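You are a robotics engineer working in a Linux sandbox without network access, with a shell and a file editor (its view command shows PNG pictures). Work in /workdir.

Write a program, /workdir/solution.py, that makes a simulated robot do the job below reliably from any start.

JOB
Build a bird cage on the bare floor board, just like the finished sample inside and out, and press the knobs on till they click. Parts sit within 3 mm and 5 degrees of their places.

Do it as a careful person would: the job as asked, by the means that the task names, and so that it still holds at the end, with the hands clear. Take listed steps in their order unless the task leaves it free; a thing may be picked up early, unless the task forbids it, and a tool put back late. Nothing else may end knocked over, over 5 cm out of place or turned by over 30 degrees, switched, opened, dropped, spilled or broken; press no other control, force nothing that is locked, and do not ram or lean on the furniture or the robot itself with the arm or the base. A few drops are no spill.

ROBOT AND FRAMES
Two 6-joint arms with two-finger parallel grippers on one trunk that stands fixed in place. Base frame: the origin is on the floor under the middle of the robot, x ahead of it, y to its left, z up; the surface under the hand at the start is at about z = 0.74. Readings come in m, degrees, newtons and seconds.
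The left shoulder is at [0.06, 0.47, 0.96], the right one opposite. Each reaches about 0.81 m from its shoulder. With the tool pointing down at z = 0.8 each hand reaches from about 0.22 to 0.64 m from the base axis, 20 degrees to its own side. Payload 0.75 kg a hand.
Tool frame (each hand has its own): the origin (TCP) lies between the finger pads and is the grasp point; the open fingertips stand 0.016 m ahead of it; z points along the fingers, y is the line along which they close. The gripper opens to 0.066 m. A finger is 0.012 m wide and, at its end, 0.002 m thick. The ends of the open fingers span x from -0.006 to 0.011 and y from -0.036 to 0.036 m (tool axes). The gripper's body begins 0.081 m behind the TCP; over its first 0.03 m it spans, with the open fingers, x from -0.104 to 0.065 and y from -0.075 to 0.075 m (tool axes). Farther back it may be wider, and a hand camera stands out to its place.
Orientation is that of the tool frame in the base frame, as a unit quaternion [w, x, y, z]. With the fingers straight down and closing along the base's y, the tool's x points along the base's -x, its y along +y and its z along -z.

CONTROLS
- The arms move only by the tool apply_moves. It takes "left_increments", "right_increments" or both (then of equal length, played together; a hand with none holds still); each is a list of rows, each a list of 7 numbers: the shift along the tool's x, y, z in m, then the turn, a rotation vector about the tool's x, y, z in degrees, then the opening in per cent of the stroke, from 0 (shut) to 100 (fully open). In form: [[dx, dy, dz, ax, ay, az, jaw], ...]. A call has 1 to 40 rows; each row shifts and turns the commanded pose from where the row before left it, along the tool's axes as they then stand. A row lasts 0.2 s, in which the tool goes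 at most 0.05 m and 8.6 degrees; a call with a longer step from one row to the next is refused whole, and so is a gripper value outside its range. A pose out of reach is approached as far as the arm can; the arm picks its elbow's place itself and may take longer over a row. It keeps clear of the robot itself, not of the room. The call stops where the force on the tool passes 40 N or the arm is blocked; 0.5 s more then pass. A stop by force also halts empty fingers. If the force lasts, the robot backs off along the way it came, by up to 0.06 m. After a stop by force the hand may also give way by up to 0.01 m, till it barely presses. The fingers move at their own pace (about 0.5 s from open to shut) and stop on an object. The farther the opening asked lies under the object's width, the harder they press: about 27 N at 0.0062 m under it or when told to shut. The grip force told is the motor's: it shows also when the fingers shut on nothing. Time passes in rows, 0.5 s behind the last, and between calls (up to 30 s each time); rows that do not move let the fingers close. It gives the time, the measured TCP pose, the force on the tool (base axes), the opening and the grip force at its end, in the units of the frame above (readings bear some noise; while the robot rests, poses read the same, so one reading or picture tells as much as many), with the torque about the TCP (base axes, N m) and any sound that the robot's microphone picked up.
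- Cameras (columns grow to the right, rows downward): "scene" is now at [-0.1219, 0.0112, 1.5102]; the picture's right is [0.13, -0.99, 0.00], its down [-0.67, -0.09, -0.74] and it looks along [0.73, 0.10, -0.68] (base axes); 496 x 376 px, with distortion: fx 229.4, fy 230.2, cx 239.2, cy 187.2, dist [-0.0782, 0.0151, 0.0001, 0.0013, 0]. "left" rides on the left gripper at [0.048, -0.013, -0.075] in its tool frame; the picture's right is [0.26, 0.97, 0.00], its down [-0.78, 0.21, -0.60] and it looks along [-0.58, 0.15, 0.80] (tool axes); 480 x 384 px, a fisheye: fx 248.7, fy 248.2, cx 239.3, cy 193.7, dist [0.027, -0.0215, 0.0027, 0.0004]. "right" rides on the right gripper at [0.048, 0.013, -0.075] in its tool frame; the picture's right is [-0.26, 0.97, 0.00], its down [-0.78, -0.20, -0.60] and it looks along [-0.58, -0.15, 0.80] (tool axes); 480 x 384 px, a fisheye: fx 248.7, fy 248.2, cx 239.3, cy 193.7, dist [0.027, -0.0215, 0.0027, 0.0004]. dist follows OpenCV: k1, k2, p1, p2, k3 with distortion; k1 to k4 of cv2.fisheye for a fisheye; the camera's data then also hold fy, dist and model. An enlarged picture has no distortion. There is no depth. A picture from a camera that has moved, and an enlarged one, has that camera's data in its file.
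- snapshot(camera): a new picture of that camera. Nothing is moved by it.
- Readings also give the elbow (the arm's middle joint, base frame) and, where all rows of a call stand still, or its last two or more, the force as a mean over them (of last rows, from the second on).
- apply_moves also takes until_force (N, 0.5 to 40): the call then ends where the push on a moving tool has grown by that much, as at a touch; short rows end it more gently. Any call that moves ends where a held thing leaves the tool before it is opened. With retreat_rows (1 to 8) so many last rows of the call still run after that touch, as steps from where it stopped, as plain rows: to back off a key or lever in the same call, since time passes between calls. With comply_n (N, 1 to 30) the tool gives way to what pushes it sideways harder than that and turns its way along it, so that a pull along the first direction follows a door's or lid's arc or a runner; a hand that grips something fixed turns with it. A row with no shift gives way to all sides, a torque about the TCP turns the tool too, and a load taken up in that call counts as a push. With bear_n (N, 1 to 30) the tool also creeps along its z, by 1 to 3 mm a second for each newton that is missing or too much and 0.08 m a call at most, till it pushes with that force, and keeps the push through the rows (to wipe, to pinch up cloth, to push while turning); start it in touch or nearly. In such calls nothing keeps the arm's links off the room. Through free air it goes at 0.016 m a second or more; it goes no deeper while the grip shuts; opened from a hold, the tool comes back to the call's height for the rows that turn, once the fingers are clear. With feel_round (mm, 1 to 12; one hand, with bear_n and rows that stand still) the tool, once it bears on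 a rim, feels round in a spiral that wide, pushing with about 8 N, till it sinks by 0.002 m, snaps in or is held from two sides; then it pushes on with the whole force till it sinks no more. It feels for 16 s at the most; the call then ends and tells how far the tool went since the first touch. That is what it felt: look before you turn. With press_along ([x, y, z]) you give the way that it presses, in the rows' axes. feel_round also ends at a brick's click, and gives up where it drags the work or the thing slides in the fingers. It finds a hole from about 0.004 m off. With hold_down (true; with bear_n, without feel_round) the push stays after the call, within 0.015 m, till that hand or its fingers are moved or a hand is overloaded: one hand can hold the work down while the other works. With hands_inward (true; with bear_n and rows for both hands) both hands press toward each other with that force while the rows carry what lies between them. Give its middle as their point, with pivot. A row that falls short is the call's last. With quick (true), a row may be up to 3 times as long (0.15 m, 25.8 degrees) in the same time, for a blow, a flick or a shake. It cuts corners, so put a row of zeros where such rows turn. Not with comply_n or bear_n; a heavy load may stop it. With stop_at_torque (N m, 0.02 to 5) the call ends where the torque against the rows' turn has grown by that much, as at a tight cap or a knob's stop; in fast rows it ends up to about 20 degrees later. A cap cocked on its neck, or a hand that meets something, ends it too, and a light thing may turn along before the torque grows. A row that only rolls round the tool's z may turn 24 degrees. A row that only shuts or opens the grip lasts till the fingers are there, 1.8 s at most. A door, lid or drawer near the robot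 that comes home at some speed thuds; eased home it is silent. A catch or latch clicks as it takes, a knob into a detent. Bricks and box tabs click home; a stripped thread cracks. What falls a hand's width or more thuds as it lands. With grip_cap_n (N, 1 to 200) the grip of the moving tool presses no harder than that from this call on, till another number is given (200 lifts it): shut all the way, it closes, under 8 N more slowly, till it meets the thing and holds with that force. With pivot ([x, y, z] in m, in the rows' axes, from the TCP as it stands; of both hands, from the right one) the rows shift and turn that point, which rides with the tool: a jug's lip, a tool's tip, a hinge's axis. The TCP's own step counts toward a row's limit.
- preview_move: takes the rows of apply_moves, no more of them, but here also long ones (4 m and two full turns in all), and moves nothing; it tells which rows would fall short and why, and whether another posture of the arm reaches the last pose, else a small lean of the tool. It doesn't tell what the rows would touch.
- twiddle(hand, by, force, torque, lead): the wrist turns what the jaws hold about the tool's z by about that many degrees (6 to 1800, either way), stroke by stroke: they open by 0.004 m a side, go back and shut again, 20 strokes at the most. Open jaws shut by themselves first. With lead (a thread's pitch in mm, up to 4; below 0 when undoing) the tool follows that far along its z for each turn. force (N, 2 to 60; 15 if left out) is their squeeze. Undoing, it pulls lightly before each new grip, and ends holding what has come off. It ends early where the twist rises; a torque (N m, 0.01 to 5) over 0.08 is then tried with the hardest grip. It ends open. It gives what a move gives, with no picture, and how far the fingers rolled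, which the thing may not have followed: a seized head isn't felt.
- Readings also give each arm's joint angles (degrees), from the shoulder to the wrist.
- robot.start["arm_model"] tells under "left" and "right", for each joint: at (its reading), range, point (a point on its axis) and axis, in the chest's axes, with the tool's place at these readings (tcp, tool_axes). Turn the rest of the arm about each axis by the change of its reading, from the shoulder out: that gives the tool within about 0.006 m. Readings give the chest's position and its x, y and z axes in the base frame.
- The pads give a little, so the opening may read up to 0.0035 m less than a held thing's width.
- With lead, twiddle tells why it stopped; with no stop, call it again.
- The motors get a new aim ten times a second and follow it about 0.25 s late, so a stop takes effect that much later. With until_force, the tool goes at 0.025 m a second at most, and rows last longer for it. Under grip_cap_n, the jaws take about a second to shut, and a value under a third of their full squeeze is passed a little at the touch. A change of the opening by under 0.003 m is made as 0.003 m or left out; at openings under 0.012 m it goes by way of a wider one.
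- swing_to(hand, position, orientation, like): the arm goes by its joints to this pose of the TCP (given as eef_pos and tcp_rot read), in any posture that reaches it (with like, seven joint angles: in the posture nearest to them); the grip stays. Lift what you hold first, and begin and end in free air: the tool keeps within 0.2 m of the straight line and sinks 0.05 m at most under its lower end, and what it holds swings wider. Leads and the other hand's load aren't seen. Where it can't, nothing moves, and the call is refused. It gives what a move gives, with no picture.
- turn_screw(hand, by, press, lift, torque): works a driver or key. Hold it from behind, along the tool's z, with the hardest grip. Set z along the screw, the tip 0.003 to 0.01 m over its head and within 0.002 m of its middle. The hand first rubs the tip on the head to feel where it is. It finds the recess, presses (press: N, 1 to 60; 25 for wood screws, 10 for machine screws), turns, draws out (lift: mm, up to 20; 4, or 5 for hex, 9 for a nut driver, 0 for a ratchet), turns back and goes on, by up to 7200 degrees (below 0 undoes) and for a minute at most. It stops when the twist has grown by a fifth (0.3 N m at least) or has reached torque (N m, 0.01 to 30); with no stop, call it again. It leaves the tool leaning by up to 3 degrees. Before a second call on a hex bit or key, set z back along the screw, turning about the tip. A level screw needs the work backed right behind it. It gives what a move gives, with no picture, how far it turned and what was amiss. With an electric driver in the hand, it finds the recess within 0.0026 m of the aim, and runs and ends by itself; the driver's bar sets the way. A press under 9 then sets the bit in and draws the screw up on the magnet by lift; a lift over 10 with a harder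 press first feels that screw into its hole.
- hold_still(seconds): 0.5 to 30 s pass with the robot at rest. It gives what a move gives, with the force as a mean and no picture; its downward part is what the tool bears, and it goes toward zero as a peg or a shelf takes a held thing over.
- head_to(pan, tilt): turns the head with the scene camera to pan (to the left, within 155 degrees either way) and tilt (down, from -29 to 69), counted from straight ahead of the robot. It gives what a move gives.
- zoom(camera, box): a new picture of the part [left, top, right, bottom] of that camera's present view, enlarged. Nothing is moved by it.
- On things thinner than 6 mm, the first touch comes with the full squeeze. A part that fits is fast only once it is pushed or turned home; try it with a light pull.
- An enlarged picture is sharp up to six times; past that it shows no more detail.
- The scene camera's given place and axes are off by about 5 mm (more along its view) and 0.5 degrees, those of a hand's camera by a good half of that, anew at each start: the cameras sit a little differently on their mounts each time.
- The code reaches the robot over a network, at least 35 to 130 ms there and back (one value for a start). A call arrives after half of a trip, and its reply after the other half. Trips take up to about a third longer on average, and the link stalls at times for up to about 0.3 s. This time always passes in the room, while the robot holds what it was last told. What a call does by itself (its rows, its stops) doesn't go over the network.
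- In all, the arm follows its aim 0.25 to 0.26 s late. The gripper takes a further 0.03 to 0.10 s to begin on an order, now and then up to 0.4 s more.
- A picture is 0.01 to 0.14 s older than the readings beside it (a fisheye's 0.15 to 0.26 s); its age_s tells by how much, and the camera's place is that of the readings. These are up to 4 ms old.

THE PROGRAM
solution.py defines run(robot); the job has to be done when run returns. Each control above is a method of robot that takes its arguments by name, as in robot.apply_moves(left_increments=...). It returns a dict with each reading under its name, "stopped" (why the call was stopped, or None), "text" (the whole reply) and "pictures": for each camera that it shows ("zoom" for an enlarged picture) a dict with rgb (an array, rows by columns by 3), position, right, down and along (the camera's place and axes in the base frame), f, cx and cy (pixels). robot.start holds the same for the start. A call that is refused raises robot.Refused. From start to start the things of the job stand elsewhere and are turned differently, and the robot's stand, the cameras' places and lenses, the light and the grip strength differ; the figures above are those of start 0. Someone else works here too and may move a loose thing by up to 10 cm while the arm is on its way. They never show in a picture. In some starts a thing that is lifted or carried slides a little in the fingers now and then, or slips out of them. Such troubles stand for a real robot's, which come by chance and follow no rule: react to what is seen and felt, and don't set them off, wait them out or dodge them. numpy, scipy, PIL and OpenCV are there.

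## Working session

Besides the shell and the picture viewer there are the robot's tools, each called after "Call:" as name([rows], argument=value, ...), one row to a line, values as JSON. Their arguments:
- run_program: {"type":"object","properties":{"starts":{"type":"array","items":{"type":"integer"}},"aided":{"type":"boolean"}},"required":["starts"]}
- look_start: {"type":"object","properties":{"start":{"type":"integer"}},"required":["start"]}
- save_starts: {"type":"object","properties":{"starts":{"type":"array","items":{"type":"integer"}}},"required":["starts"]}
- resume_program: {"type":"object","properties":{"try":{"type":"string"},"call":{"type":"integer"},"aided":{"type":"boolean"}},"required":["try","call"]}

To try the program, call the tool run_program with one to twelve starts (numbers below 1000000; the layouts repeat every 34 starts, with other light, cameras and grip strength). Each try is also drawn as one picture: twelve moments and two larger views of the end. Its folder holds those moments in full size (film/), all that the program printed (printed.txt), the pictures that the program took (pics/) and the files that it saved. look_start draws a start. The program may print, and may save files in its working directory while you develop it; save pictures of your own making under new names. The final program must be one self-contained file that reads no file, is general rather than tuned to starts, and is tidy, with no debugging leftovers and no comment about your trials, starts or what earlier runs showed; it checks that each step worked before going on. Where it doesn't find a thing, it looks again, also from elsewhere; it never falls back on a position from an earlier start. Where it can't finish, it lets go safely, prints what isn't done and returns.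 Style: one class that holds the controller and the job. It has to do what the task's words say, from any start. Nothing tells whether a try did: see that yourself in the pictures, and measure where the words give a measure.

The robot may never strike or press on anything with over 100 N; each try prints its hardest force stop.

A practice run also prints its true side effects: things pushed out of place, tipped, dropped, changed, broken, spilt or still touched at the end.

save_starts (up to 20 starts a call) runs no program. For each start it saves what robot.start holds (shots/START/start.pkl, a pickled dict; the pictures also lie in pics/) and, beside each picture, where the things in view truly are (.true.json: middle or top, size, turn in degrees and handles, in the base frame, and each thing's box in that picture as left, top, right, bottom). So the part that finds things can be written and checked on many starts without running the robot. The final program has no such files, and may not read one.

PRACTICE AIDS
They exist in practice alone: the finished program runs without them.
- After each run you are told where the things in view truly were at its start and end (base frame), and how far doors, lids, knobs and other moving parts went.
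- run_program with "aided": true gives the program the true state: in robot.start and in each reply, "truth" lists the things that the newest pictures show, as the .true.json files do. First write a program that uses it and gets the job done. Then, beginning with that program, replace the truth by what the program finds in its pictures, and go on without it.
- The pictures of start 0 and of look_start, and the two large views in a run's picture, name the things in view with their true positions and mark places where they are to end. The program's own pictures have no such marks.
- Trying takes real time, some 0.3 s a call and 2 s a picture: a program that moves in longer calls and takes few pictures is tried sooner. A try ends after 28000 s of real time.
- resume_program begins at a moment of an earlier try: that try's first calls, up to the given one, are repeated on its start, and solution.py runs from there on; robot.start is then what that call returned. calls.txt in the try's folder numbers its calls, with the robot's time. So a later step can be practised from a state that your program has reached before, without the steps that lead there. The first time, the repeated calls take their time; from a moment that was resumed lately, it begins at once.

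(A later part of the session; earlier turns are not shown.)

```bash
cd /workdir && cat src/g_plan.py
```

```text
    # ------------------------------------------------------------ choosing grips and spots

    def stances(self, arm, places, grips, rise):
        """How awkward each grip is at each place, and the joints: backed off, at the place, half risen and risen."""
        tools = places[:, None] @ grips
        joints = self.joints_for(arm, np.stack([tools @ shift(z=-BACK_OFF), tools, shift(z=rise / 2) @ tools,
                                                shift(z=rise) @ tools], 2))
        cost = awkwardness(joints).max(-2)
        cost[np.abs(np.diff(joints, axis=-3)).max((-3, -1)) > 50] = np.inf
        return cost.min(-1), np.take_along_axis(joints, cost.argmin(-1)[..., None, None, None], -2)[..., 0, :]

    def tightness(self, arm, joints, width, opening, obstacles):
        """A cost for each stance that grows as the arm comes near to things."""
        if not len(joints):
            return np.zeros(0)
        way = np.concatenate([joints, (joints[:, :2] + joints[:, 1:3]) / 2], 1)
        widths = np.tile([opening, opening, width, width, opening, width], len(way))
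        gaps = self.gaps(arm, way.reshape(-1, 6), obstacles, widths, 0.018).reshape(len(way), -1)
        gaps = np.minimum(gaps.min(1), gaps[:, 0] / 2)
        return np.where(gaps > 0.0012, (np.maximum(0.009 - gaps, 0) / 0.005) ** 2, np.inf)

    def way_out(self, part):
        """How far a part has to rise to come clear of what it sticks in."""
        rises = np.arange(0, 0.2, 0.01)
        others = boxes_of([thing for thing in self.things if not rides_on(thing, part)])
        clear = self.room(part, np.array([shift(z=z) for z in rises]) @ world(part), others) > 0.001
        return 0 if clear[0] else rises[clear.argmax()] + 0.01

    def takes(self, arm, part, how, but=()):
        """The cost of taking a part where it is by each grip, and the stances."""
        rise = max(how.lift, self.way_out(part) if "wall" in part.kind and part.parent is None else 0)
        (cost,), (joints,) = self.stances(arm, world(part)[None], how.tools, rise)
        able, obstacles = np.isfinite(cost), self.obstacles(arm, [part, *but], other_arm=False)
        cost[able] += how.costs[able] + self.tightness(arm, joints[able], how.width, how.opening, obstacles)
        return cost + self.chance.uniform(0, min(self.setbacks, 3), len(cost)), joints  # after failures, try other grips

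    def offers(self, part, how):
        """For each arm that can take a part, or already holds it, the grips with their costs and stances."""
        for arm in self.arms:
            if arm.held is part:
                return [(arm, inv(part.local)[None], np.zeros(1), arm.joints[None])]
        found = [(arm, *self.takes(arm, part, how)) for arm in self.arms if not arm.held]
        return [(arm, how.tools[np.isfinite(cost)], cost[np.isfinite(cost)], joints[np.isfinite(cost), 0])
                for arm, cost, joints in found if np.isfinite(cost).any()]

    def plan(self, part, how, offers, goals, rise, extra=0.0, but=None, besides=()):
        """The best of the offered grips to take a part to one of the goals, each of which may cost extra."""
        best = SimpleNamespace(cost=np.inf, part=part)
        for arm, grips, taking, take in offers if len(goals) else ():
            obstacles = boxes_of([thing for thing in [*self.things, *besides] if thing not in (part, but)])
            putting, put_down = self.stances(arm, shift(z=how.drop) @ goals, grips, rise - how.drop)
            total = putting + taking + np.reshape(extra, (-1, 1))
            order = np.argsort(total, axis=None)[:min(np.isfinite(total).sum(), 1500)]
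            for first in range(0, len(order), 20):
                goal, grip = np.unravel_index(order[first:first + 20], total.shape)
                if total[goal[0], grip[0]] > best.cost:
                    break
                cost = total[goal, grip] + self.tightness(arm, put_down[goal, grip], how.width, how.width + 0.01, obstacles)
                k = cost.argmin()
                if cost[k] < best.cost:
                    best = SimpleNamespace(cost=cost[k], arm=arm, part=part, how=how, grip=grips[grip[k]],
                                           goal=goals[goal[k]], start=world(part).copy(), place=None,
                                           take=take[grip[k]], hover=put_down[goal[k], grip[k], 3])
        return best

    @staticmethod
    def goals(place, board):
        """The poses that look the same as a part in its place, on a board with the given pose."""
        return board @ place.local @ about(2, np.arange(0, 360, place.symmetry))

    def plans_for(self, part, places):
        """A plan to take the part to each of the places."""
        how, plans = HANDLING[part.kind], []
        offers = self.offers(part, how)
        for place in places:
            goals = self.goals(place, world(self.board))[:None if place.kind == part.kind else 0]
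            plans.append(self.plan(part, how, offers, goals, how.depth + how.hover, but=place.part))
            plans[-1].place = place
        return plans

    def share_out(self, parts, places):
        """The plans that bring the parts to the places at the least cost, and that cost."""
        plans = [self.plans_for(part, places) for part in parts]
        cost = np.reshape([min(plan.cost, 20) + 99 * (plan.part.kind != plan.place.kind) for row in plans for plan in row],
                          (len(parts), len(places)))
        pairs = linear_sum_assignment(cost)
        return [plans[i][j] for i, j in zip(*pairs)], cost[pairs].sum()

    @staticmethod
    @contextmanager
    def supposing(moves):
        """Suppose for a while that parts have gone to other poses."""
        before = [(part, part.local) for part, _ in moves]
        for part, T in moves:
            put(part, T)
        yield
        for part, local in before:
            part.local = local

    def first_of(self, parts, places):
        """The plan to go on with: the one after which the rest is easiest."""
        def outlook(plan):
            with self.supposing([(plan.part, plan.goal)]):
                return 1.2 * plan.cost + self.share_out([part for part in parts if part is not plan.part],
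                                                        [place for place in places if place is not plan.place])[1]

        plans = self.share_out(parts, places)[0]
        return min([plan for plan in plans if np.isfinite(plan.cost)], key=outlook, default=plans[0])

    def placing(self, arm, place, boards):
        """How awkward each grip is at a place, for each pose of the board."""
        how = HANDLING[place.kind]
        goals = [shift(z=how.drop) @ self.goals(place, board)[::max(1, 45 // place.symmetry)] for board in boards]
        return np.array([self.stances(arm, poses, how.tools, how.depth + how.hover - how.drop)[0].min(0) for poses in goals])

    def puts(self, arm, part, places):
        """The cost of putting a part in the easiest of the places by each grip."""
        how = HANDLING[part.kind]
        goals = np.concatenate([self.goals(place, world(self.board))[::max(1, 45 // place.symmetry)] for place in places])
        cost, joints = self.stances(arm, shift(z=how.drop) @ goals, how.tools, how.depth + how.hover - how.drop)
        able, obstacles = np.isfinite(cost), self.obstacles(arm, [part], other_arm=False)
        cost[able] += self.tightness(arm, joints[able], how.width, how.width + 0.01, obstacles)
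        return cost.min(0) + how.costs

    def plan_handover(self, part, places):
        """A plan for one hand to hold a part out to the other, which takes it to a place or else hands it back."""
        usual, best = HANDLING[part.kind], SimpleNamespace(cost=np.inf)
        middle = middle_of(part)
        poses = np.array([pose(self.chance.uniform((0.3, -0.15, 0.88), (0.5, 0.15, 1.15)), turn) @ pose(-middle)
                          for turn in Rotation.from_quat(self.chance.standard_normal((700, 4))).as_matrix()])
        obstacles = boxes_of([thing for thing in self.things if thing is not part])
        poses = poses[self.room(part, poses, obstacles) > 0.05]
        puts = {arm.name: self.puts(arm, part, places) for arm in self.arms}
        for how in handlings(part.kind):
            for giver, grips, taking, take in self.offers(part, how):
                taker, first = self.other(giver), np.argsort(taking)[:16]
                gaps = np.array([hand_gaps(grip, how, usual.tools, usual) for grip in grips[first]])
                pairs = (taking[first, None] + np.minimum(puts[taker.name], puts[giver.name].min() + usual.costs + 5)
                         + np.where(gaps > 0.001, ((0.02 - gaps) / 0.012) ** 2, np.inf))
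                for i, j in zip(*np.unravel_index(np.argsort(pairs, axis=None)[:40], pairs.shape)):
                    if pairs[i, j] >= best.cost:
                        break
                    both = (grips[first[i]], usual.tools[j])
                    (giving, give), (getting, get) = [self.stances(arm, poses, grip[None], 0)
                                                      for arm, grip in zip((giver, taker), both)]
                    levers = sum(length(poses[:, :2, :3] @ (grip[:3, 3] - middle)) for grip in both)
                    total = (pairs[i, j] + giving[:, 0] + getting[:, 0] + 6 * levers
                             + 0.4 * length(np.nan_to_num(give[:, 0, 1] - take[first[i]]) * JOINT_SWEEP))
                    for k in np.argsort(total)[:6]:
                        if total[k] < best.cost and self.may_meet(giver, give[k, 0], get[k, 0], usual.opening, obstacles):
                            onward = SimpleNamespace(cost=0, arm=taker, part=part, how=usual, grip=both[1], start=poses[k],
                                                     take=get[k, 0, 0])
                            best = SimpleNamespace(cost=total[k], arm=giver, part=part, how=how, grip=both[0], onward=onward,
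                                                   start=world(part).copy(), take=take[first[i]], hover=give[k, 0, 1])
        return best

    def may_meet(self, giver, give, get, opening, obstacles):
        """Whether two arms in these stances are clear of the things and, but for their fingers, of each other."""
        (ours, halves), (theirs, _) = [self.arm_boxes(arm, joints[:2], opening)
                                       for arm, joints in ((giver, give), (self.other(giver), get))]
        fingers = sum(len(finger.shape.halves) for finger in giver.fingers)
        return all(least_gaps(one, halves, obstacles).min() > 0.03
                   and least_gaps(one[:, :-fingers], halves[:-fingers], heaped(two, halves)).min() > 0.02
                   for one, two in ((ours, theirs), (theirs, ours)))

    def onward(self, part, spots, handover=np.inf):
        """How awkward it is to take a part from each of the spots to a place; the bare board counts as at its site."""
        how, cost = HANDLING[part.kind], np.full(len(spots), 12.0)
        places = [place for place in self.places if place.kind == part.kind and not place.part]
        for arm in self.arms if len(spots) else ():
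            placing = (self.puts(arm, part, places) if self.begun()
                       else np.min([self.placing(arm, place, [self.site])[0] for place in places], 0) + how.costs)
            cost = np.minimum(cost, (self.stances(arm, spots, how.tools, how.lift)[0] + np.minimum(placing, handover)).min(1))
        return cost

    @staticmethod
    def room(thing, poses, obstacles):
        """The gap between a thing in each pose and some boxes."""
        return least_gaps(poses[:, None] @ thing.shape.middles, thing.shape.halves, obstacles, False, 0.12)

    def on_table(self, poses, points):
        """How far inside the table's front edge the points lie, at the least, for each pose."""
        spots = poses @ np.c_[points, np.ones(len(points))].T
        return (spots[:, 0] - self.edge(spots[:, 1])).min(1)

    def plan_aside(self, part, way=(), anyhow=False):
        """A plan to lay a part on a free spot, out of the way of the cage, from where it can go to its place."""
        spots = np.array([flat(*spot, 0, yaw) for *spot, yaw in
                          self.chance.uniform((0.27, -0.52, 0), (0.68, 0.55, 360), (2500, 3))])
        spots = spots @ (fallen_poses(part, len(spots), self.chance) if anyhow else RESTS[part.kind])
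        spots[:, 2, 3] += anyhow * self.chance.choice((0, 0.008, 0.016), len(spots))  # the fingers may reach beyond it
        spots[:100, :2, 3] = world(part)[:2, 3]
        room = self.room(part, spots, boxes_of([thing for thing in self.things + self.missing() if thing is not part]))
        room = np.minimum(room, self.room(part, spots, swept(self.board, [self.site])) - 0.04)
        room = np.minimum(room, self.room(part, spots, way)) if len(way) else room
        inside = self.on_table(spots, corners([frame("", kind=part.kind)]))
        good = np.flatnonzero((room > 0.018) & (inside > 0.02))[:300]
        extra = (self.onward(part, spots[good]) + (np.maximum(0.08 - room[good], 0) / 0.04) ** 2
                 + np.maximum(0.05 - inside[good], 0) / 0.03 + 2 * length(spots[good, :2, 3] - world(part)[:2, 3]))
        if anyhow:
            extra = 100 * (spots[good, 2, :3] @ middle_of(part) + spots[good, 2, 3])
        if part.kind == "knob" and not lies(part):
            spots = spots @ about(2, self.chance.choice(range(0, 360, 45), len(spots)))  # any side may come to lie on top
        cage = [frame("cage", self.site, kind="cage")] * (part.kind == "knob" and not anyhow)  # it stands by then
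        return cheapest(self.plan(part, how, self.offers(part, how), spots[good], how.lift, extra, besides=cage)
                        for how in handlings(part.kind))

    def hardship(self, knob, moves):
        """How hard a knob is to take after parts have gone to other poses."""
        with self.supposing(moves):
            return min(self.takes(arm, knob, how)[0].min() for arm in self.arms for how in handlings("knob"))

    def plan_clearing(self):
        """A plan to lay aside a knob that the cage would hem in; None if there is nothing to gain."""
        parts, places = [sorted((thing for thing in group if thing.kind != "knob"), key=lambda thing: thing.kind)
                         for group in (self.parts, self.places)]
        built = [(part, world(place)) for part, place in zip(parts, places)]
        for knob in self.loose_and_small():
            later = self.hardship(knob, built) if knob.kind == "knob" else 0
            if later > 2 and later > self.hardship(knob, []) + 0.3:
                plan = self.plan_aside(knob)
                if np.isfinite(plan.cost) and self.hardship(knob, built + [(knob, plan.goal)]) + 0.7 < later:
                    return plan
        return None

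    def loose_and_small(self):
        return [part for part in self.parts if part in self.things and part.parent is None and part.kind in ("knob", "cup")]

    def sweep(self, thing, goal, how=None):
        """Poses along which a thing can be dragged to a goal, the small things in that way, and a cost."""
        small, start = self.loose_and_small(), world(thing)
        large = boxes_of([other for other in self.things if other not in small and not rides_on(other, thing)])
        twist, count = difference(goal, start), 60
        vias = twist * self.chance.uniform(0, 1, (count, 2))[:, [0, 0, 0, 1, 1, 1]]
        vias[:, :2] += self.chance.normal(0, 0.045, (count, 2))
        vias[0] = twist / 2
        paths = np.array([[nudged(start, t) for t in np.vstack([np.linspace(0, via, 9), np.linspace(via, twist, 9)[1:]])]
                          for via in vias])
        poses = paths.reshape(-1, 4, 4)
        room = self.room(thing, poses, large).reshape(count, -1)
        hits = np.array([self.room(thing, poses, boxes_of([other])).reshape(count, -1)[:, 1:].min(1) < 0.01 for other in small])
        cost = (np.maximum(np.minimum(room[:, 0] - 0.002, 0.012) - room.min(1), 0) / 0.003 + np.sum(hits, 0)
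                + 3 * (length(vias[:, :2]) + length(vias[:, :2] - twist[:2])))
        cost += 100 * np.maximum(0.06 - self.on_table(poses, np.zeros((1, 3))).reshape(count, -1).min(1), 0)
        if how:
            awkward = np.min([(self.stances(arm, poses, how.tools, how.lift)[0] + how.costs).min(1) for arm in self.arms], 0)
            cost += 0.5 * np.minimum(awkward, 8).reshape(count, -1).max(1)
        k = cost.argmin()
        return SimpleNamespace(path=paths[k], cost=cost[k], in_way=[other for other, hit in zip(small, hits) if hit[k]])

    def best_site(self, thing, poses, cost):
        """Of the poses with their costs, the best one to drag a thing to."""
        cost = cost + 0.6 * sum(self.room(thing, poses, boxes_of([other])) < 0.01 for other in self.loose_and_small())
        return poses[min(np.argsort(cost)[:8], key=lambda k: cost[k] + 0.5 * self.sweep(thing, poses[k]).cost)]

    def free_sites(self, thing, poses, feet):
        """Those of the poses in which a thing is clear of the other large things, with its feet on the table."""
        small = self.loose_and_small()
        large = boxes_of([other for other in self.things if other not in small and not rides_on(other, thing)])
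        poses = poses[(self.room(thing, poses, large) > 0.02) & (self.on_table(poses, feet) > 0.006)]
        if not len(poses):
            raise RuntimeError(f"there is no room for the {thing.name} within reach")
        return poses

    def building_site(self):
        """A pose of the board in which the arms reach all its places."""
        boards = np.array([flat(x, y, 0, yaw) @ RESTS["board"] for x in np.arange(0.36, 0.5, 0.02)
                           for y in np.arange(-0.1, 0.19, 0.025) for yaw in range(0, 360, 15)])
        boards = self.free_sites(self.board, boards, FEET)
        boards = boards[np.argsort(boards[:, 0, 3] + 0.3 * np.abs(boards[:, 1, 3] - 0.04))[:260]]
        cost = (0.8 + self.pulls ** 2 / 6) * length(rotvec(boards @ inv(world(self.board))))
        for kind in sorted({place.kind for place in self.places}):
            how, parts = HANDLING[kind], [part for part in self.parts if part.kind == kind and part in self.things]
            # Taking a part is counted no dearer than laying it aside first.
            taking = [np.min([how.costs + 4] + [self.takes(arm, part, how, self.parts)[0] for part in parts], 0)
                      for arm in self.arms]
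            for place in self.places:
                if place.kind == kind and kind != "cup":
                    cost += np.minimum(15, np.min([(self.placing(arm, place, boards) + grips).min(1)
                                                   for arm, grips in zip(self.arms, taking)], 0))
        return self.best_site(self.board, boards, cost)

    def rack_site(self, part):
        """A pose of its rack from which a part can go to its place more easily; None if there is none."""
        rack, spread = part.parent, np.array([0.04, 0.04, 0, 0, 0, 15 * DEG])
        racks = np.array([nudged(world(rack), twist) for twist in self.chance.standard_normal((400, 6)) * spread])
        racks = self.free_sites(rack, racks, corners([frame("", kind=rack.kind)]) * 0.7)
        away = np.array([self.displacement(T, rack.home) for T in racks])
        now, *cost = self.onward(part, np.array([world(part), *racks @ part.local]), 4)
        return self.best_site(rack, racks, cost + away + (away > 1)) if min(cost + away) + 1.5 < now else None

    def pinch_site(self):
        """A pose to which the board can be hooked, without turning, to be pinched more easily; None if there is none."""
        how, steps = HANDLING["board"], np.arange(-0.2, 0.21, 0.02)
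        boards = self.free_sites(self.board, np.array([shift(x, y) for x in steps for y in steps]) @ world(self.board), FEET)
        away, cost = length(boards[:, :2, 3] - self.site[:2, 3]), []
        for T in [world(self.board), *boards[np.argsort(away)[:80]]]:
            with self.supposing([(self.board, T)]):
                cost.append(min(self.takes(arm, self.board, how, self.loose_and_small())[0].min() for arm in self.arms))
        if min(cost) + 2 < cost[0]:
            return self.best_site(self.board, boards[np.argsort(away)[:80]], cost[1:] + 10 * np.sort(away)[:80])
        return None

    @staticmethod
    def displacement(T, home):
        """How far a rack stands from its own pose; up to 1, it may be left so."""
        off = difference(T, home)
        return max(length(off[:3]) / 0.03, length(off[3:]) / (15 * DEG))

    def plan_pull(self, thing, how, path):
        """The arm and grip that drag a thing best, and farthest, along a path."""
        best = SimpleNamespace(cost=np.inf)
        for arm in self.arms:
            awkward, joints = self.stances(arm, path, how.tools, how.lift)
            awkward[1:][np.abs(np.diff(joints[:, :, 1], axis=0)).max(-1) > 30] = np.inf
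            cost = np.maximum.accumulate(awkward) + how.costs + np.linspace(10, 0, len(path))[:, None]
            cost[:2] = np.inf
            obstacles = self.obstacles(arm, self.group_of(thing), other_arm=False)
            taking = self.takes(arm, thing, how)[0]
            for grip in np.argsort(cost.min(0) + taking)[:25]:
                able = np.isfinite(np.maximum.accumulate(awkward[:, grip]))
                tight = np.full(len(path), np.inf)
                tight[able] = self.tightness(arm, joints[able, grip], how.width, how.width, obstacles)
                total = cost[:, grip] + np.maximum.accumulate(tight) + taking[grip]
                if total.min() < best.cost:
                    best = SimpleNamespace(cost=total.min(), arm=arm, part=thing, how=how, grip=how.tools[grip],
                                           start=path[0], take=joints[0, grip, 0], path=path[1:total.argmin() + 1])
        return best
```

```bash
cd /workdir && cat runs/047_start204/printed.txt | tail -40; ls runs/047_start204 runs/047_start204/film; tail -60 runs/047_start204/calls.txt | cut -c1-160; ls runs/047_start204/pics | tail -20
```

```text
the long wall 4 of the wall rack has slipped out of the fingers
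the fingers missed the long wall 4 of the wall rack
the fingers missed the long wall 4 of the wall rack
the fingers missed the long wall 4 of the wall rack
the fingers missed the long wall 4 of the wall rack
the fingers missed the long wall 4 of the wall rack
Not done: a short wall isn't in its place; a long wall isn't in its place; a roof isn't in its place; a knob isn't in its place; a knob isn't in its place; a knob isn't in its place; a knob isn't in its place
runs/047_start204:
calls.txt
film
film.png
pics
printed.txt
solution.py

runs/047_start204/film:
00_0s.png
01_11s.png
02_57s.png
03_99s.png
04_127s.png
05_184s.png
06_242s.png
07_354s.png
08_446s.png
09_558s.png
10_774s.png
11_824s.png
516 743.5 s apply_moves
517 744.9 s apply_moves
518 746.3 s apply_moves
519 747.7 s apply_moves
520 749.5 s apply_moves
521 756.3 s apply_moves
522 756.5 s zoom
523 756.6 s zoom
524 756.7 s zoom
525 757.3 s zoom
526 757.6 s zoom
527 757.8 s zoom
528 760.7 s zoom
529 760.8 s zoom
530 765.2 s apply_moves
531 769.0 s apply_moves
532 769.1 s zoom
533 769.2 s snapshot
534 771.1 s apply_moves
535 772.5 s apply_moves
536 773.9 s apply_moves
537 775.3 s apply_moves
538 777.1 s apply_moves
539 780.9 s apply_moves
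540 781.0 s zoom
541 781.1 s zoom
542 781.2 s zoom
543 781.9 s zoom
544 782.1 s zoom
545 782.3 s zoom
546 782.4 s zoom
547 782.6 s zoom
548 784.2 s apply_moves
549 787.9 s apply_moves
550 788.0 s zoom
551 788.1 s snapshot
552 790.0 s apply_moves
553 791.4 s apply_moves
554 792.8 s apply_moves
555 794.2 s apply_moves
556 796.0 s apply_moves
557 799.6 s apply_moves
558 799.7 s zoom
559 799.8 s zoom
560 799.9 s zoom
561 800.6 s zoom
562 800.9 s zoom
563 801.0 s zoom
564 804.0 s zoom
565 804.1 s zoom
566 808.4 s apply_moves
567 812.1 s apply_moves
568 812.2 s zoom
569 812.3 s snapshot
570 814.1 s apply_moves
571 815.5 s apply_moves
572 817.0 s apply_moves
573 818.4 s apply_moves
574 820.1 s apply_moves
575 823.8 s apply_moves
603_zoom.json
603_zoom.png
604_zoom.json
604_zoom.png
605_zoom.json
605_zoom.png
606_zoom.json
606_zoom.png
607_zoom.json
607_zoom.png
608_zoom.json
608_zoom.png
609_zoom.json
609_zoom.png
610_zoom.json
610_zoom.png
613_zoom.json
613_zoom.png
614_left.json
614_left.png
```

```bash
cd /workdir && cat src/f_look.py
```

```text
    # ------------------------------------------------------------ looking

    def scenery(self):
        return self.things + self.arms[0].body + self.arms[1].body

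    @staticmethod
    def view_of(camera, lens):
        view = SimpleNamespace(lens=lens, camera=camera, rgb=lens["rgb"].astype(np.float32))
        tint = colour_cast(view) if len(camera.tints) < 9 else None
        if tint is not None:
            camera.tints.append(tint)
            camera.tint = np.median(camera.tints, 0)
        return view

    def picture(self, camera, points=None, margin=0.02):
        """A new view, enlarged round the points where that gains something."""
        whole = SimpleNamespace(lens=camera.lens, camera=camera)
        size, half = np.array(camera.lens["rgb"].shape[1::-1]), np.inf
        if points is not None:
            uv = np.clip(pixels(whole, points), 0, size)
            scale = camera.lens["f"] / length(np.mean(points, 0) - world(camera)[:3, 3])
            half = max(np.ptp(uv, axis=0).max() / 2 + margin * scale, 0.045 * scale, 40)
        if half < 135:
            middle = np.clip((uv.min(0) + uv.max(0)) / 2, half, size - half)
            box = np.r_[middle - half, middle + half].astype(int).tolist()
            lens = self.call("zoom", camera=camera.name, box=box)["pictures"]["zoom"]
        else:
            lens = self.call("snapshot", camera=camera.name)["pictures"][camera.name]
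        for arm in self.arms:
            if arm.camera is camera:
                self.refine_joints(arm, lens_pose(lens) @ inv(arm.bracket), 0.02)
        return self.view_of(camera, lens)

    def shows(self, camera, points, but=()):
        """Which of the points a camera sees, through the given things if need be."""
        whole = SimpleNamespace(lens=camera.lens, camera=camera, rgb=camera.lens["rgb"])
        eye = world(camera)[:3, 3]
        depth = cast([thing for thing in self.scenery() if thing not in but], eye, unit(points - eye)).depth
        return in_picture(whole, points, 15) & (depth > length(points - eye) - 0.012)

    def match(self, views, targets, least=None):
        """Fit the targets to the views; the belief stays as it was unless the first, with its riders, matches well."""
        memory = remember(self.belief)
        result = fit(self.belief, views, self.scenery(), targets)
        hits, count = tally(result, [thing for thing in targets if rides_on(thing, targets[0])])
        result.good = hits > (least or fair_match(targets[0])) * count and result.strain < (12 if result.overall > 0.7 else 7)
        if not result.good:
            recall(self.belief, memory)
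        return result

    def best_of(self, group, poses, views, place, turn, least=0.42, lead_by=0):
        """Try poses for the first of a group of things, each with so much doubt, and keep the one that fits best.

        It has to have so many more marks on edges than the least share of them; else the belief stays as it was.
        """
        lead, best, most = group[0], None, lead_by
        loosen(self.belief, lead, 0, 0)
        memory = remember(self.belief)
        for T in poses:
            put(lead, T)
            loosen(self.belief, lead, place, turn, afresh=True)
            hits, count = tally(fit(self.belief, views, self.scenery(), group), group)
            if hits - least * (count + 8) > most:
                best, most = remember(self.belief), hits - least * (count + 8)
            recall(self.belief, memory)
        if best:
            recall(self.belief, best)
        return most if best else 0

    def viewpoints(self, arm, points, distance, preference=None, but=(), keep_off=None):
        """Joint angles, the best first, from which the hand's camera sees the points well."""
        count, middle = 3000, points.mean(0)
        turns = (about(2, self.chance.uniform(-180, 180, count)) @ about(1, self.chance.uniform(110, 175, count))
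                 @ about(2, self.chance.uniform(-180, 180, count)))
        ways, ranges = turns[:, :3, 2].copy(), distance * self.chance.uniform(1, 1.5, count)
        eyes = middle - ways * ranges[:, None]
        tools = turns @ about(1, 20) @ about(0, -5 * arm.side)
        tools[:, :3, 3] = eyes - tools[:, :3, :3] @ arm.camera.local[:3, 3]
        joints = self.joints_for(arm, tools)[:, 0]
        cost = awkwardness(joints) + 0.7 * length((joints - arm.joints) * JOINT_SWEEP) + 2 * ranges / distance
        cost = np.nan_to_num(cost + (preference(ways, joints) if preference else 0), nan=np.inf, posinf=np.inf)
        order = [k for k in np.argsort(cost)[:500] if np.isfinite(cost[k])]
        obstacles = self.obstacles(arm)
        if keep_off is not None:
            obstacles = [np.concatenate(pair) for pair in zip(obstacles, keep_off)]
        order = np.array(order, int)[self.loaded_gaps(arm, joints[order], obstacles) > 0.03][:40] if order else []
        if not len(order):
            return []
        blockers = [thing for thing in self.things + self.other(arm).body if thing not in but]
        for k in order:
            depth = cast(blockers, eyes[k], unit(points - eyes[k])).depth
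            cost[k] += 5 * np.mean(depth < length(points - eyes[k]) - 0.012)
        return joints[order[np.argsort(cost[order])]]

    def go_to_see(self, arm, points, distance=0.2, **wishes):
        for joints in self.viewpoints(arm, points, distance, **wishes)[:3]:
            if self.route(arm, joints) is not None:
                self.travel(arm, joints)
                return True
        return False

    def look_closely(self, points, distance, but):
        """Bring the camera of a free hand, the nearer one if it can, to where it sees the points."""
        arms = sorted(self.arms, key=lambda arm: arm.side * points[:, 1].mean())
        return any(not arm.held and self.go_to_see(arm, points, distance, but=but) for arm in arms)

    # ------------------------------------------------------------ finding the things

    def missing(self):
        return [thing for thing in self.kit if thing.parent is None and thing not in self.things]

    def forget(self, lead):
        self.things = [thing for thing in self.things if not rides_on(thing, lead)]
        self.stale = True

    def lose(self, part):
        """Take it that a part has left the fingers, its rack or its place, and may now lie any way."""
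        attach(part, None)
        self.forget(part)
        self.fallen.append(part)
        for place in self.places:
            place.part = None if place.part is part else place.part

    def clear_of(self, lead, T, others):
        """Whether a thing could stand at this pose without going through the others."""
        return self.room(lead, T[None], boxes_of(others))[0] > -0.008

    def find(self, lead, views):
        """Look for a thing that rests on the table as usual, with those that ride on it."""
        group, known, others = self.group_of(lead), list(self.things), self.scenery()
        small = np.ptp(corners(group), axis=0).max() < 0.08
        self.things += group
        loosen(self.belief, lead, 0, 0)
        memory = remember(self.belief)
        for view in views:
            starts = about(2, self.chance.uniform(0, 360, 20000)) @ RESTS[lead.kind]
            poses = likely_poses([view], [unexplained(view, others)], group, starts, (1, 1, 0, 0, 0, 1), self.edge, self.chance)
            poses = [T for T, _ in poses if self.clear_of(lead, T, known)] if small else [world(lead), *(T for T, _ in poses)]
            poses = [turned_round for T in poses for turned_round in spun(lead, T, 45 if lead.kind == "knob" else 180)]
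            if self.best_of(group, poses, [view], *(((4, 4, 0), (0, 0, 20)) if small else ((7, 7, 0), (0, 0, 4)))):
                found = world(lead).copy()
                recall(self.belief, memory)
                put(lead, found)
                loosen(self.belief, lead, (4, 4, 0) if small else (8, 8, 0), (0, 0, 15 if small else 2), afresh=True)
                if self.match([self.picture(view.camera, corners(group))], group, 0.5).good:
                    return
                recall(self.belief, memory)
        self.forget(lead)

    def landing(self, part):
        """The pose in which a part would come down if it fell straight from where it was last."""
        falls = np.array([shift(z=z) for z in np.linspace(0, TABLE_Z - samples(part)[:, 2].min(), 40)]) @ world(part)
        meets = self.room(part, falls, boxes_of(self.things)) < 0
        return falls[meets.argmax() if meets.any() else -1]

    def guesses(self, part, views):
        """Poses in which a fallen part would explain colours in the views, on the table or on top of things."""
        starts = fallen_poses(part, 20000, self.chance)
        tops = [0, 0, 0, 0.008, 0.02, 0.02, samples(part, self.landing(part))[:, 2].min() - TABLE_Z]
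        tops += [0.02 + ROOF_TOP * MM] * len(self.placed("roof"))
        starts[:, 2, 3] += self.chance.choice(tops, len(starts))
        likes = [unexplained(view, self.scenery()) for view in views]
        freedom = np.array([1, 1, 1, 1, 1, 1] if len(views) > 1 else [1, 1, 0.2, 0.3, 0.3, 1])
        return likely_poses(views, likes, [part], starts, freedom, self.edge, self.chance)

    def seats_near(self, part):
        """The seats, in its rack or on the board, that a part is near to: their poses and places, the nearest first."""
        seats = [(T, place) for place in self.places if place.kind == part.kind and not place.part
                 for T in self.goals(place, world(self.board))]
        seats += [(world(part.rack) @ part.racked, None)] if part.rack in self.things else []
        offs = [difference(T, world(part)) * (1, 1, 0.3, 0.03, 0.03, 0.03) for T, _ in seats]
        return [seats[k] for k in np.argsort([length(off) for off in offs]) if length(offs[k]) < 0.04]

    def find_fallen(self, part, views):
        """Look closely for a part that may lie any way: where it was last, and where the views show its colours."""
        last, middle, small = world(part).copy(), middle_of(part), part.kind in ("knob", "cup")
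        seats = [T for T, _ in self.seats_near(part)[:1]]
        leads = [(T, 0.7) for T in seats or [self.landing(part)] if T[0, 3] > self.edge(T[1, 3])]
        leads += [guess for view in views for guess in self.guesses(part, [view])]
        leads = [(T, worth - 0.6 * length((T - last)[:2, 3])) for T, worth in leads]
        tried = []
        for rough, worth in sorted(leads, key=lambda lead: -lead[1]):
            if worth < 0.1 or len(tried) > 2 or any(length(apply(rough, middle) - spot) < 0.06 for spot in tried):
                continue
            tried.append(apply(rough, middle))
            points = samples(part, rough)
            self.look_closely(points, 0.2 if small else 0.25, [self.board])
            close = self.views_of(points, self.things, 0.1)[::-1]
            poses = [T for k in range(len(close)) for T, _ in self.guesses(part, close[k:] + close[:k])[:2 if small else 4]]
            if small and poses:
                close = self.views_of(samples(part, poses[0]), self.things, 0.04)
                stands = [about(2, way) @ about(1, tilt) for tilt in range(0, 181, 45)
                          for way in range(0, 360, 45 if tilt % 180 else 360)]
                poses = [pose(apply(T, middle)) @ stand @ pose(-middle) for T in poses for stand in stands]
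            if part.kind in ("short wall", "long wall"):  # these look the same upside down
                poses = [T if T[2, 2] > 0 else T @ shift(z=WALL_HEIGHT * MM) @ about(0, 180) for T in poses]
            poses += [T @ askew for T in seats for askew in ill_seated(part)]
            self.things.append(part)
            if self.best_of([part], poses, close, 4, 15 if small else 4, fair_match(part) + 0.1, 25):
                self.fallen = [other for other in self.fallen if other is not part]
                return self.count_in(part)
            self.things.remove(part)
        return None

    def count_in(self, part):
        """Take a part that is found sitting in its rack or in a free place as seated there."""
        for T, place in self.seats_near(part)[:1]:
            off = np.abs(difference(T, world(part)))
            if off[:3].max() < 0.003 and off[3:5].max() < 5 * DEG and off[5] < 16 * DEG:
                self.seat(part, self.board if place else part.rack, T)
                if place:
                    place.part = part

    def look_for_missing(self, views, whole=()):
        for lead in self.missing():
            if lead not in self.fallen and lead.kind in RESTS:
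                self.find(lead, views if lead.kind in ("knob", "cup") else [*whole, *views])
        for part in self.missing():
            if part in self.parts and self.site is not None and self.board in self.things:
                self.find_fallen(part, views)
                if part in self.fallen and part.kind in RESTS:
                    self.find(part, views)

    def table_view(self, low, high):
        spots = np.array([(x, y, TABLE_Z) for x in (0.22, 0.88) for y in (low, high)])
        return self.picture(self.head, spots, 0)

    def table_views(self):
        return [self.table_view(y - 0.2, y + 0.2) for y in (0.0, -0.36, 0.36)]

    def misplaced(self, views):
        """The large things on the table that don't show where they are believed to be."""
        out = []
        for lead in self.kit:
            if lead.parent is None and lead in self.things and lead not in [self.sample] + self.loose_and_small():
                memory = remember(self.belief)
                loosen(self.belief, lead, (1, 1, 0), (0, 0, 0.5))
                group = [thing for thing in self.group_of(lead) if thing in self.things]
                hits, count = tally(fit(self.belief, views, self.scenery(), group), group)
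                recall(self.belief, memory)
                print("   audit", lead.name, round(hits / (count + 1e-9), 2), count)
                if count > 9 and hits < (0.42 if len(group) > 1 else 0.35) * count:
                    out.append(lead)
        return out

    def review(self):
        """Check that the large things are where they are believed to be, and look for whatever has gone astray."""
        if self.edge is None:
            self.look_round()
        if self.stale or self.misplaced(self.table_views()):
            self.gather()

    def gather(self):
        """With the arms out of the way, look over the table for the things whose places aren't known."""
        self.park_both()
        views = self.table_views()
        for lead in self.misplaced(views):
            self.forget(lead)
        self.look_for_missing(views, [self.table_view(-0.5, 0.55)])
        self.stale = False

    def search(self):
        """Look for the missing things with the hands' cameras, at the spots that the head doesn't see."""
        spots = np.array([(x, y, TABLE_Z + 0.01) for x in np.arange(0.27, 0.75, 0.025) for y in np.arange(-0.6, 0.6, 0.025)])
        spots = spots[least_gaps(np.array([[pose(spot)] for spot in spots]), np.zeros((1, 3)), boxes_of(self.things)) > 0.008]
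        spots = spots[~self.shows(self.head, spots)]
        while len(spots) and self.missing():
            near = length(spots[:, None] - spots) < 0.09
            patch = near[near.sum(1).argmax()]
            arm = self.arms[int(spots[patch, 1].mean() < 0)]
            if self.go_to_see(arm, spots[patch], 0.22):
                patch |= self.shows(arm.camera, spots) & (length(spots - world(arm.camera)[:3, 3]) < 0.35)
                self.look_for_missing([self.picture(arm.camera)])
            spots = spots[~patch]
        self.stale = False

    def look_round(self):
        """Place the hands' cameras by the fingers that they see, and turn the head to the table."""
        for arm in self.arms:
            self.match([self.view_of(arm.camera, arm.camera.lens)], arm.fingers)
            loosen(self.belief, arm.camera, (0.15, 0.15, 0.6), 0, world(arm.tool))
            self.swing(arm, self.parking(arm))
        self.call("head_to", pan=0, tilt=48)
        lens = self.call("snapshot", camera="scene")["pictures"]["scene"]
        self.head = self.new_camera("scene", lens)
        loosen(self.belief, self.head, (5, 5, 8), 0.5, world(self.head))
        self.edge = table_edge(self.view_of(self.head, lens))

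    def calibrate(self, arm):
        """Find the joints' errors from views of the known things, taken in postures that differ much."""
        def sameness(_, joints):
            visited = [self.parking(arm)] + arm.visited
            return -np.minimum(length((joints[:, None] - visited) * (2, 1, 1, 1, 1, 0.5)).min(1), 90) / 30

        while len(arm.visited) < 4:
            if not self.go_to_see(arm, corners([self.board]), 0.28, preference=sameness):
                raise RuntimeError(f"the {arm.name} hand gets no view of the board")
            targets = [thing for thing in self.kit if thing in self.things and thing.kind != "knob"]
            if not self.match([self.picture(arm.camera)], targets).good:
                raise RuntimeError("the board isn't where it was")
            arm.visited.append(arm.joints)
        self.park(arm)

    def seat(self, part, holder, T):
        """Take it that the part sits in its holder at this pose, but for its play."""
        part.parent = holder
        put(part, T)
        place, turn = PLAY[part.kind.split()[-1]]
        loosen(self.belief, part, place, turn, T, afresh=True)
        if holder.kind == "wall rack":
            loosen(self.belief, part, (2, 0, 0), (2, 0, 0), T)

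    def views_of(self, points, but=(), margin=0.02):
        """Views from all cameras that have a fair share of the points in sight."""
        views = []
        for camera in [self.head] + [arm.camera for arm in self.arms]:
            seen = self.shows(camera, points, but)
            if seen.mean() > 0.25 and (camera is self.head or length(world(camera)[:3, 3] - points.mean(0)) < 0.42):
                views.append(self.picture(camera, points[seen], margin))
        return views
```

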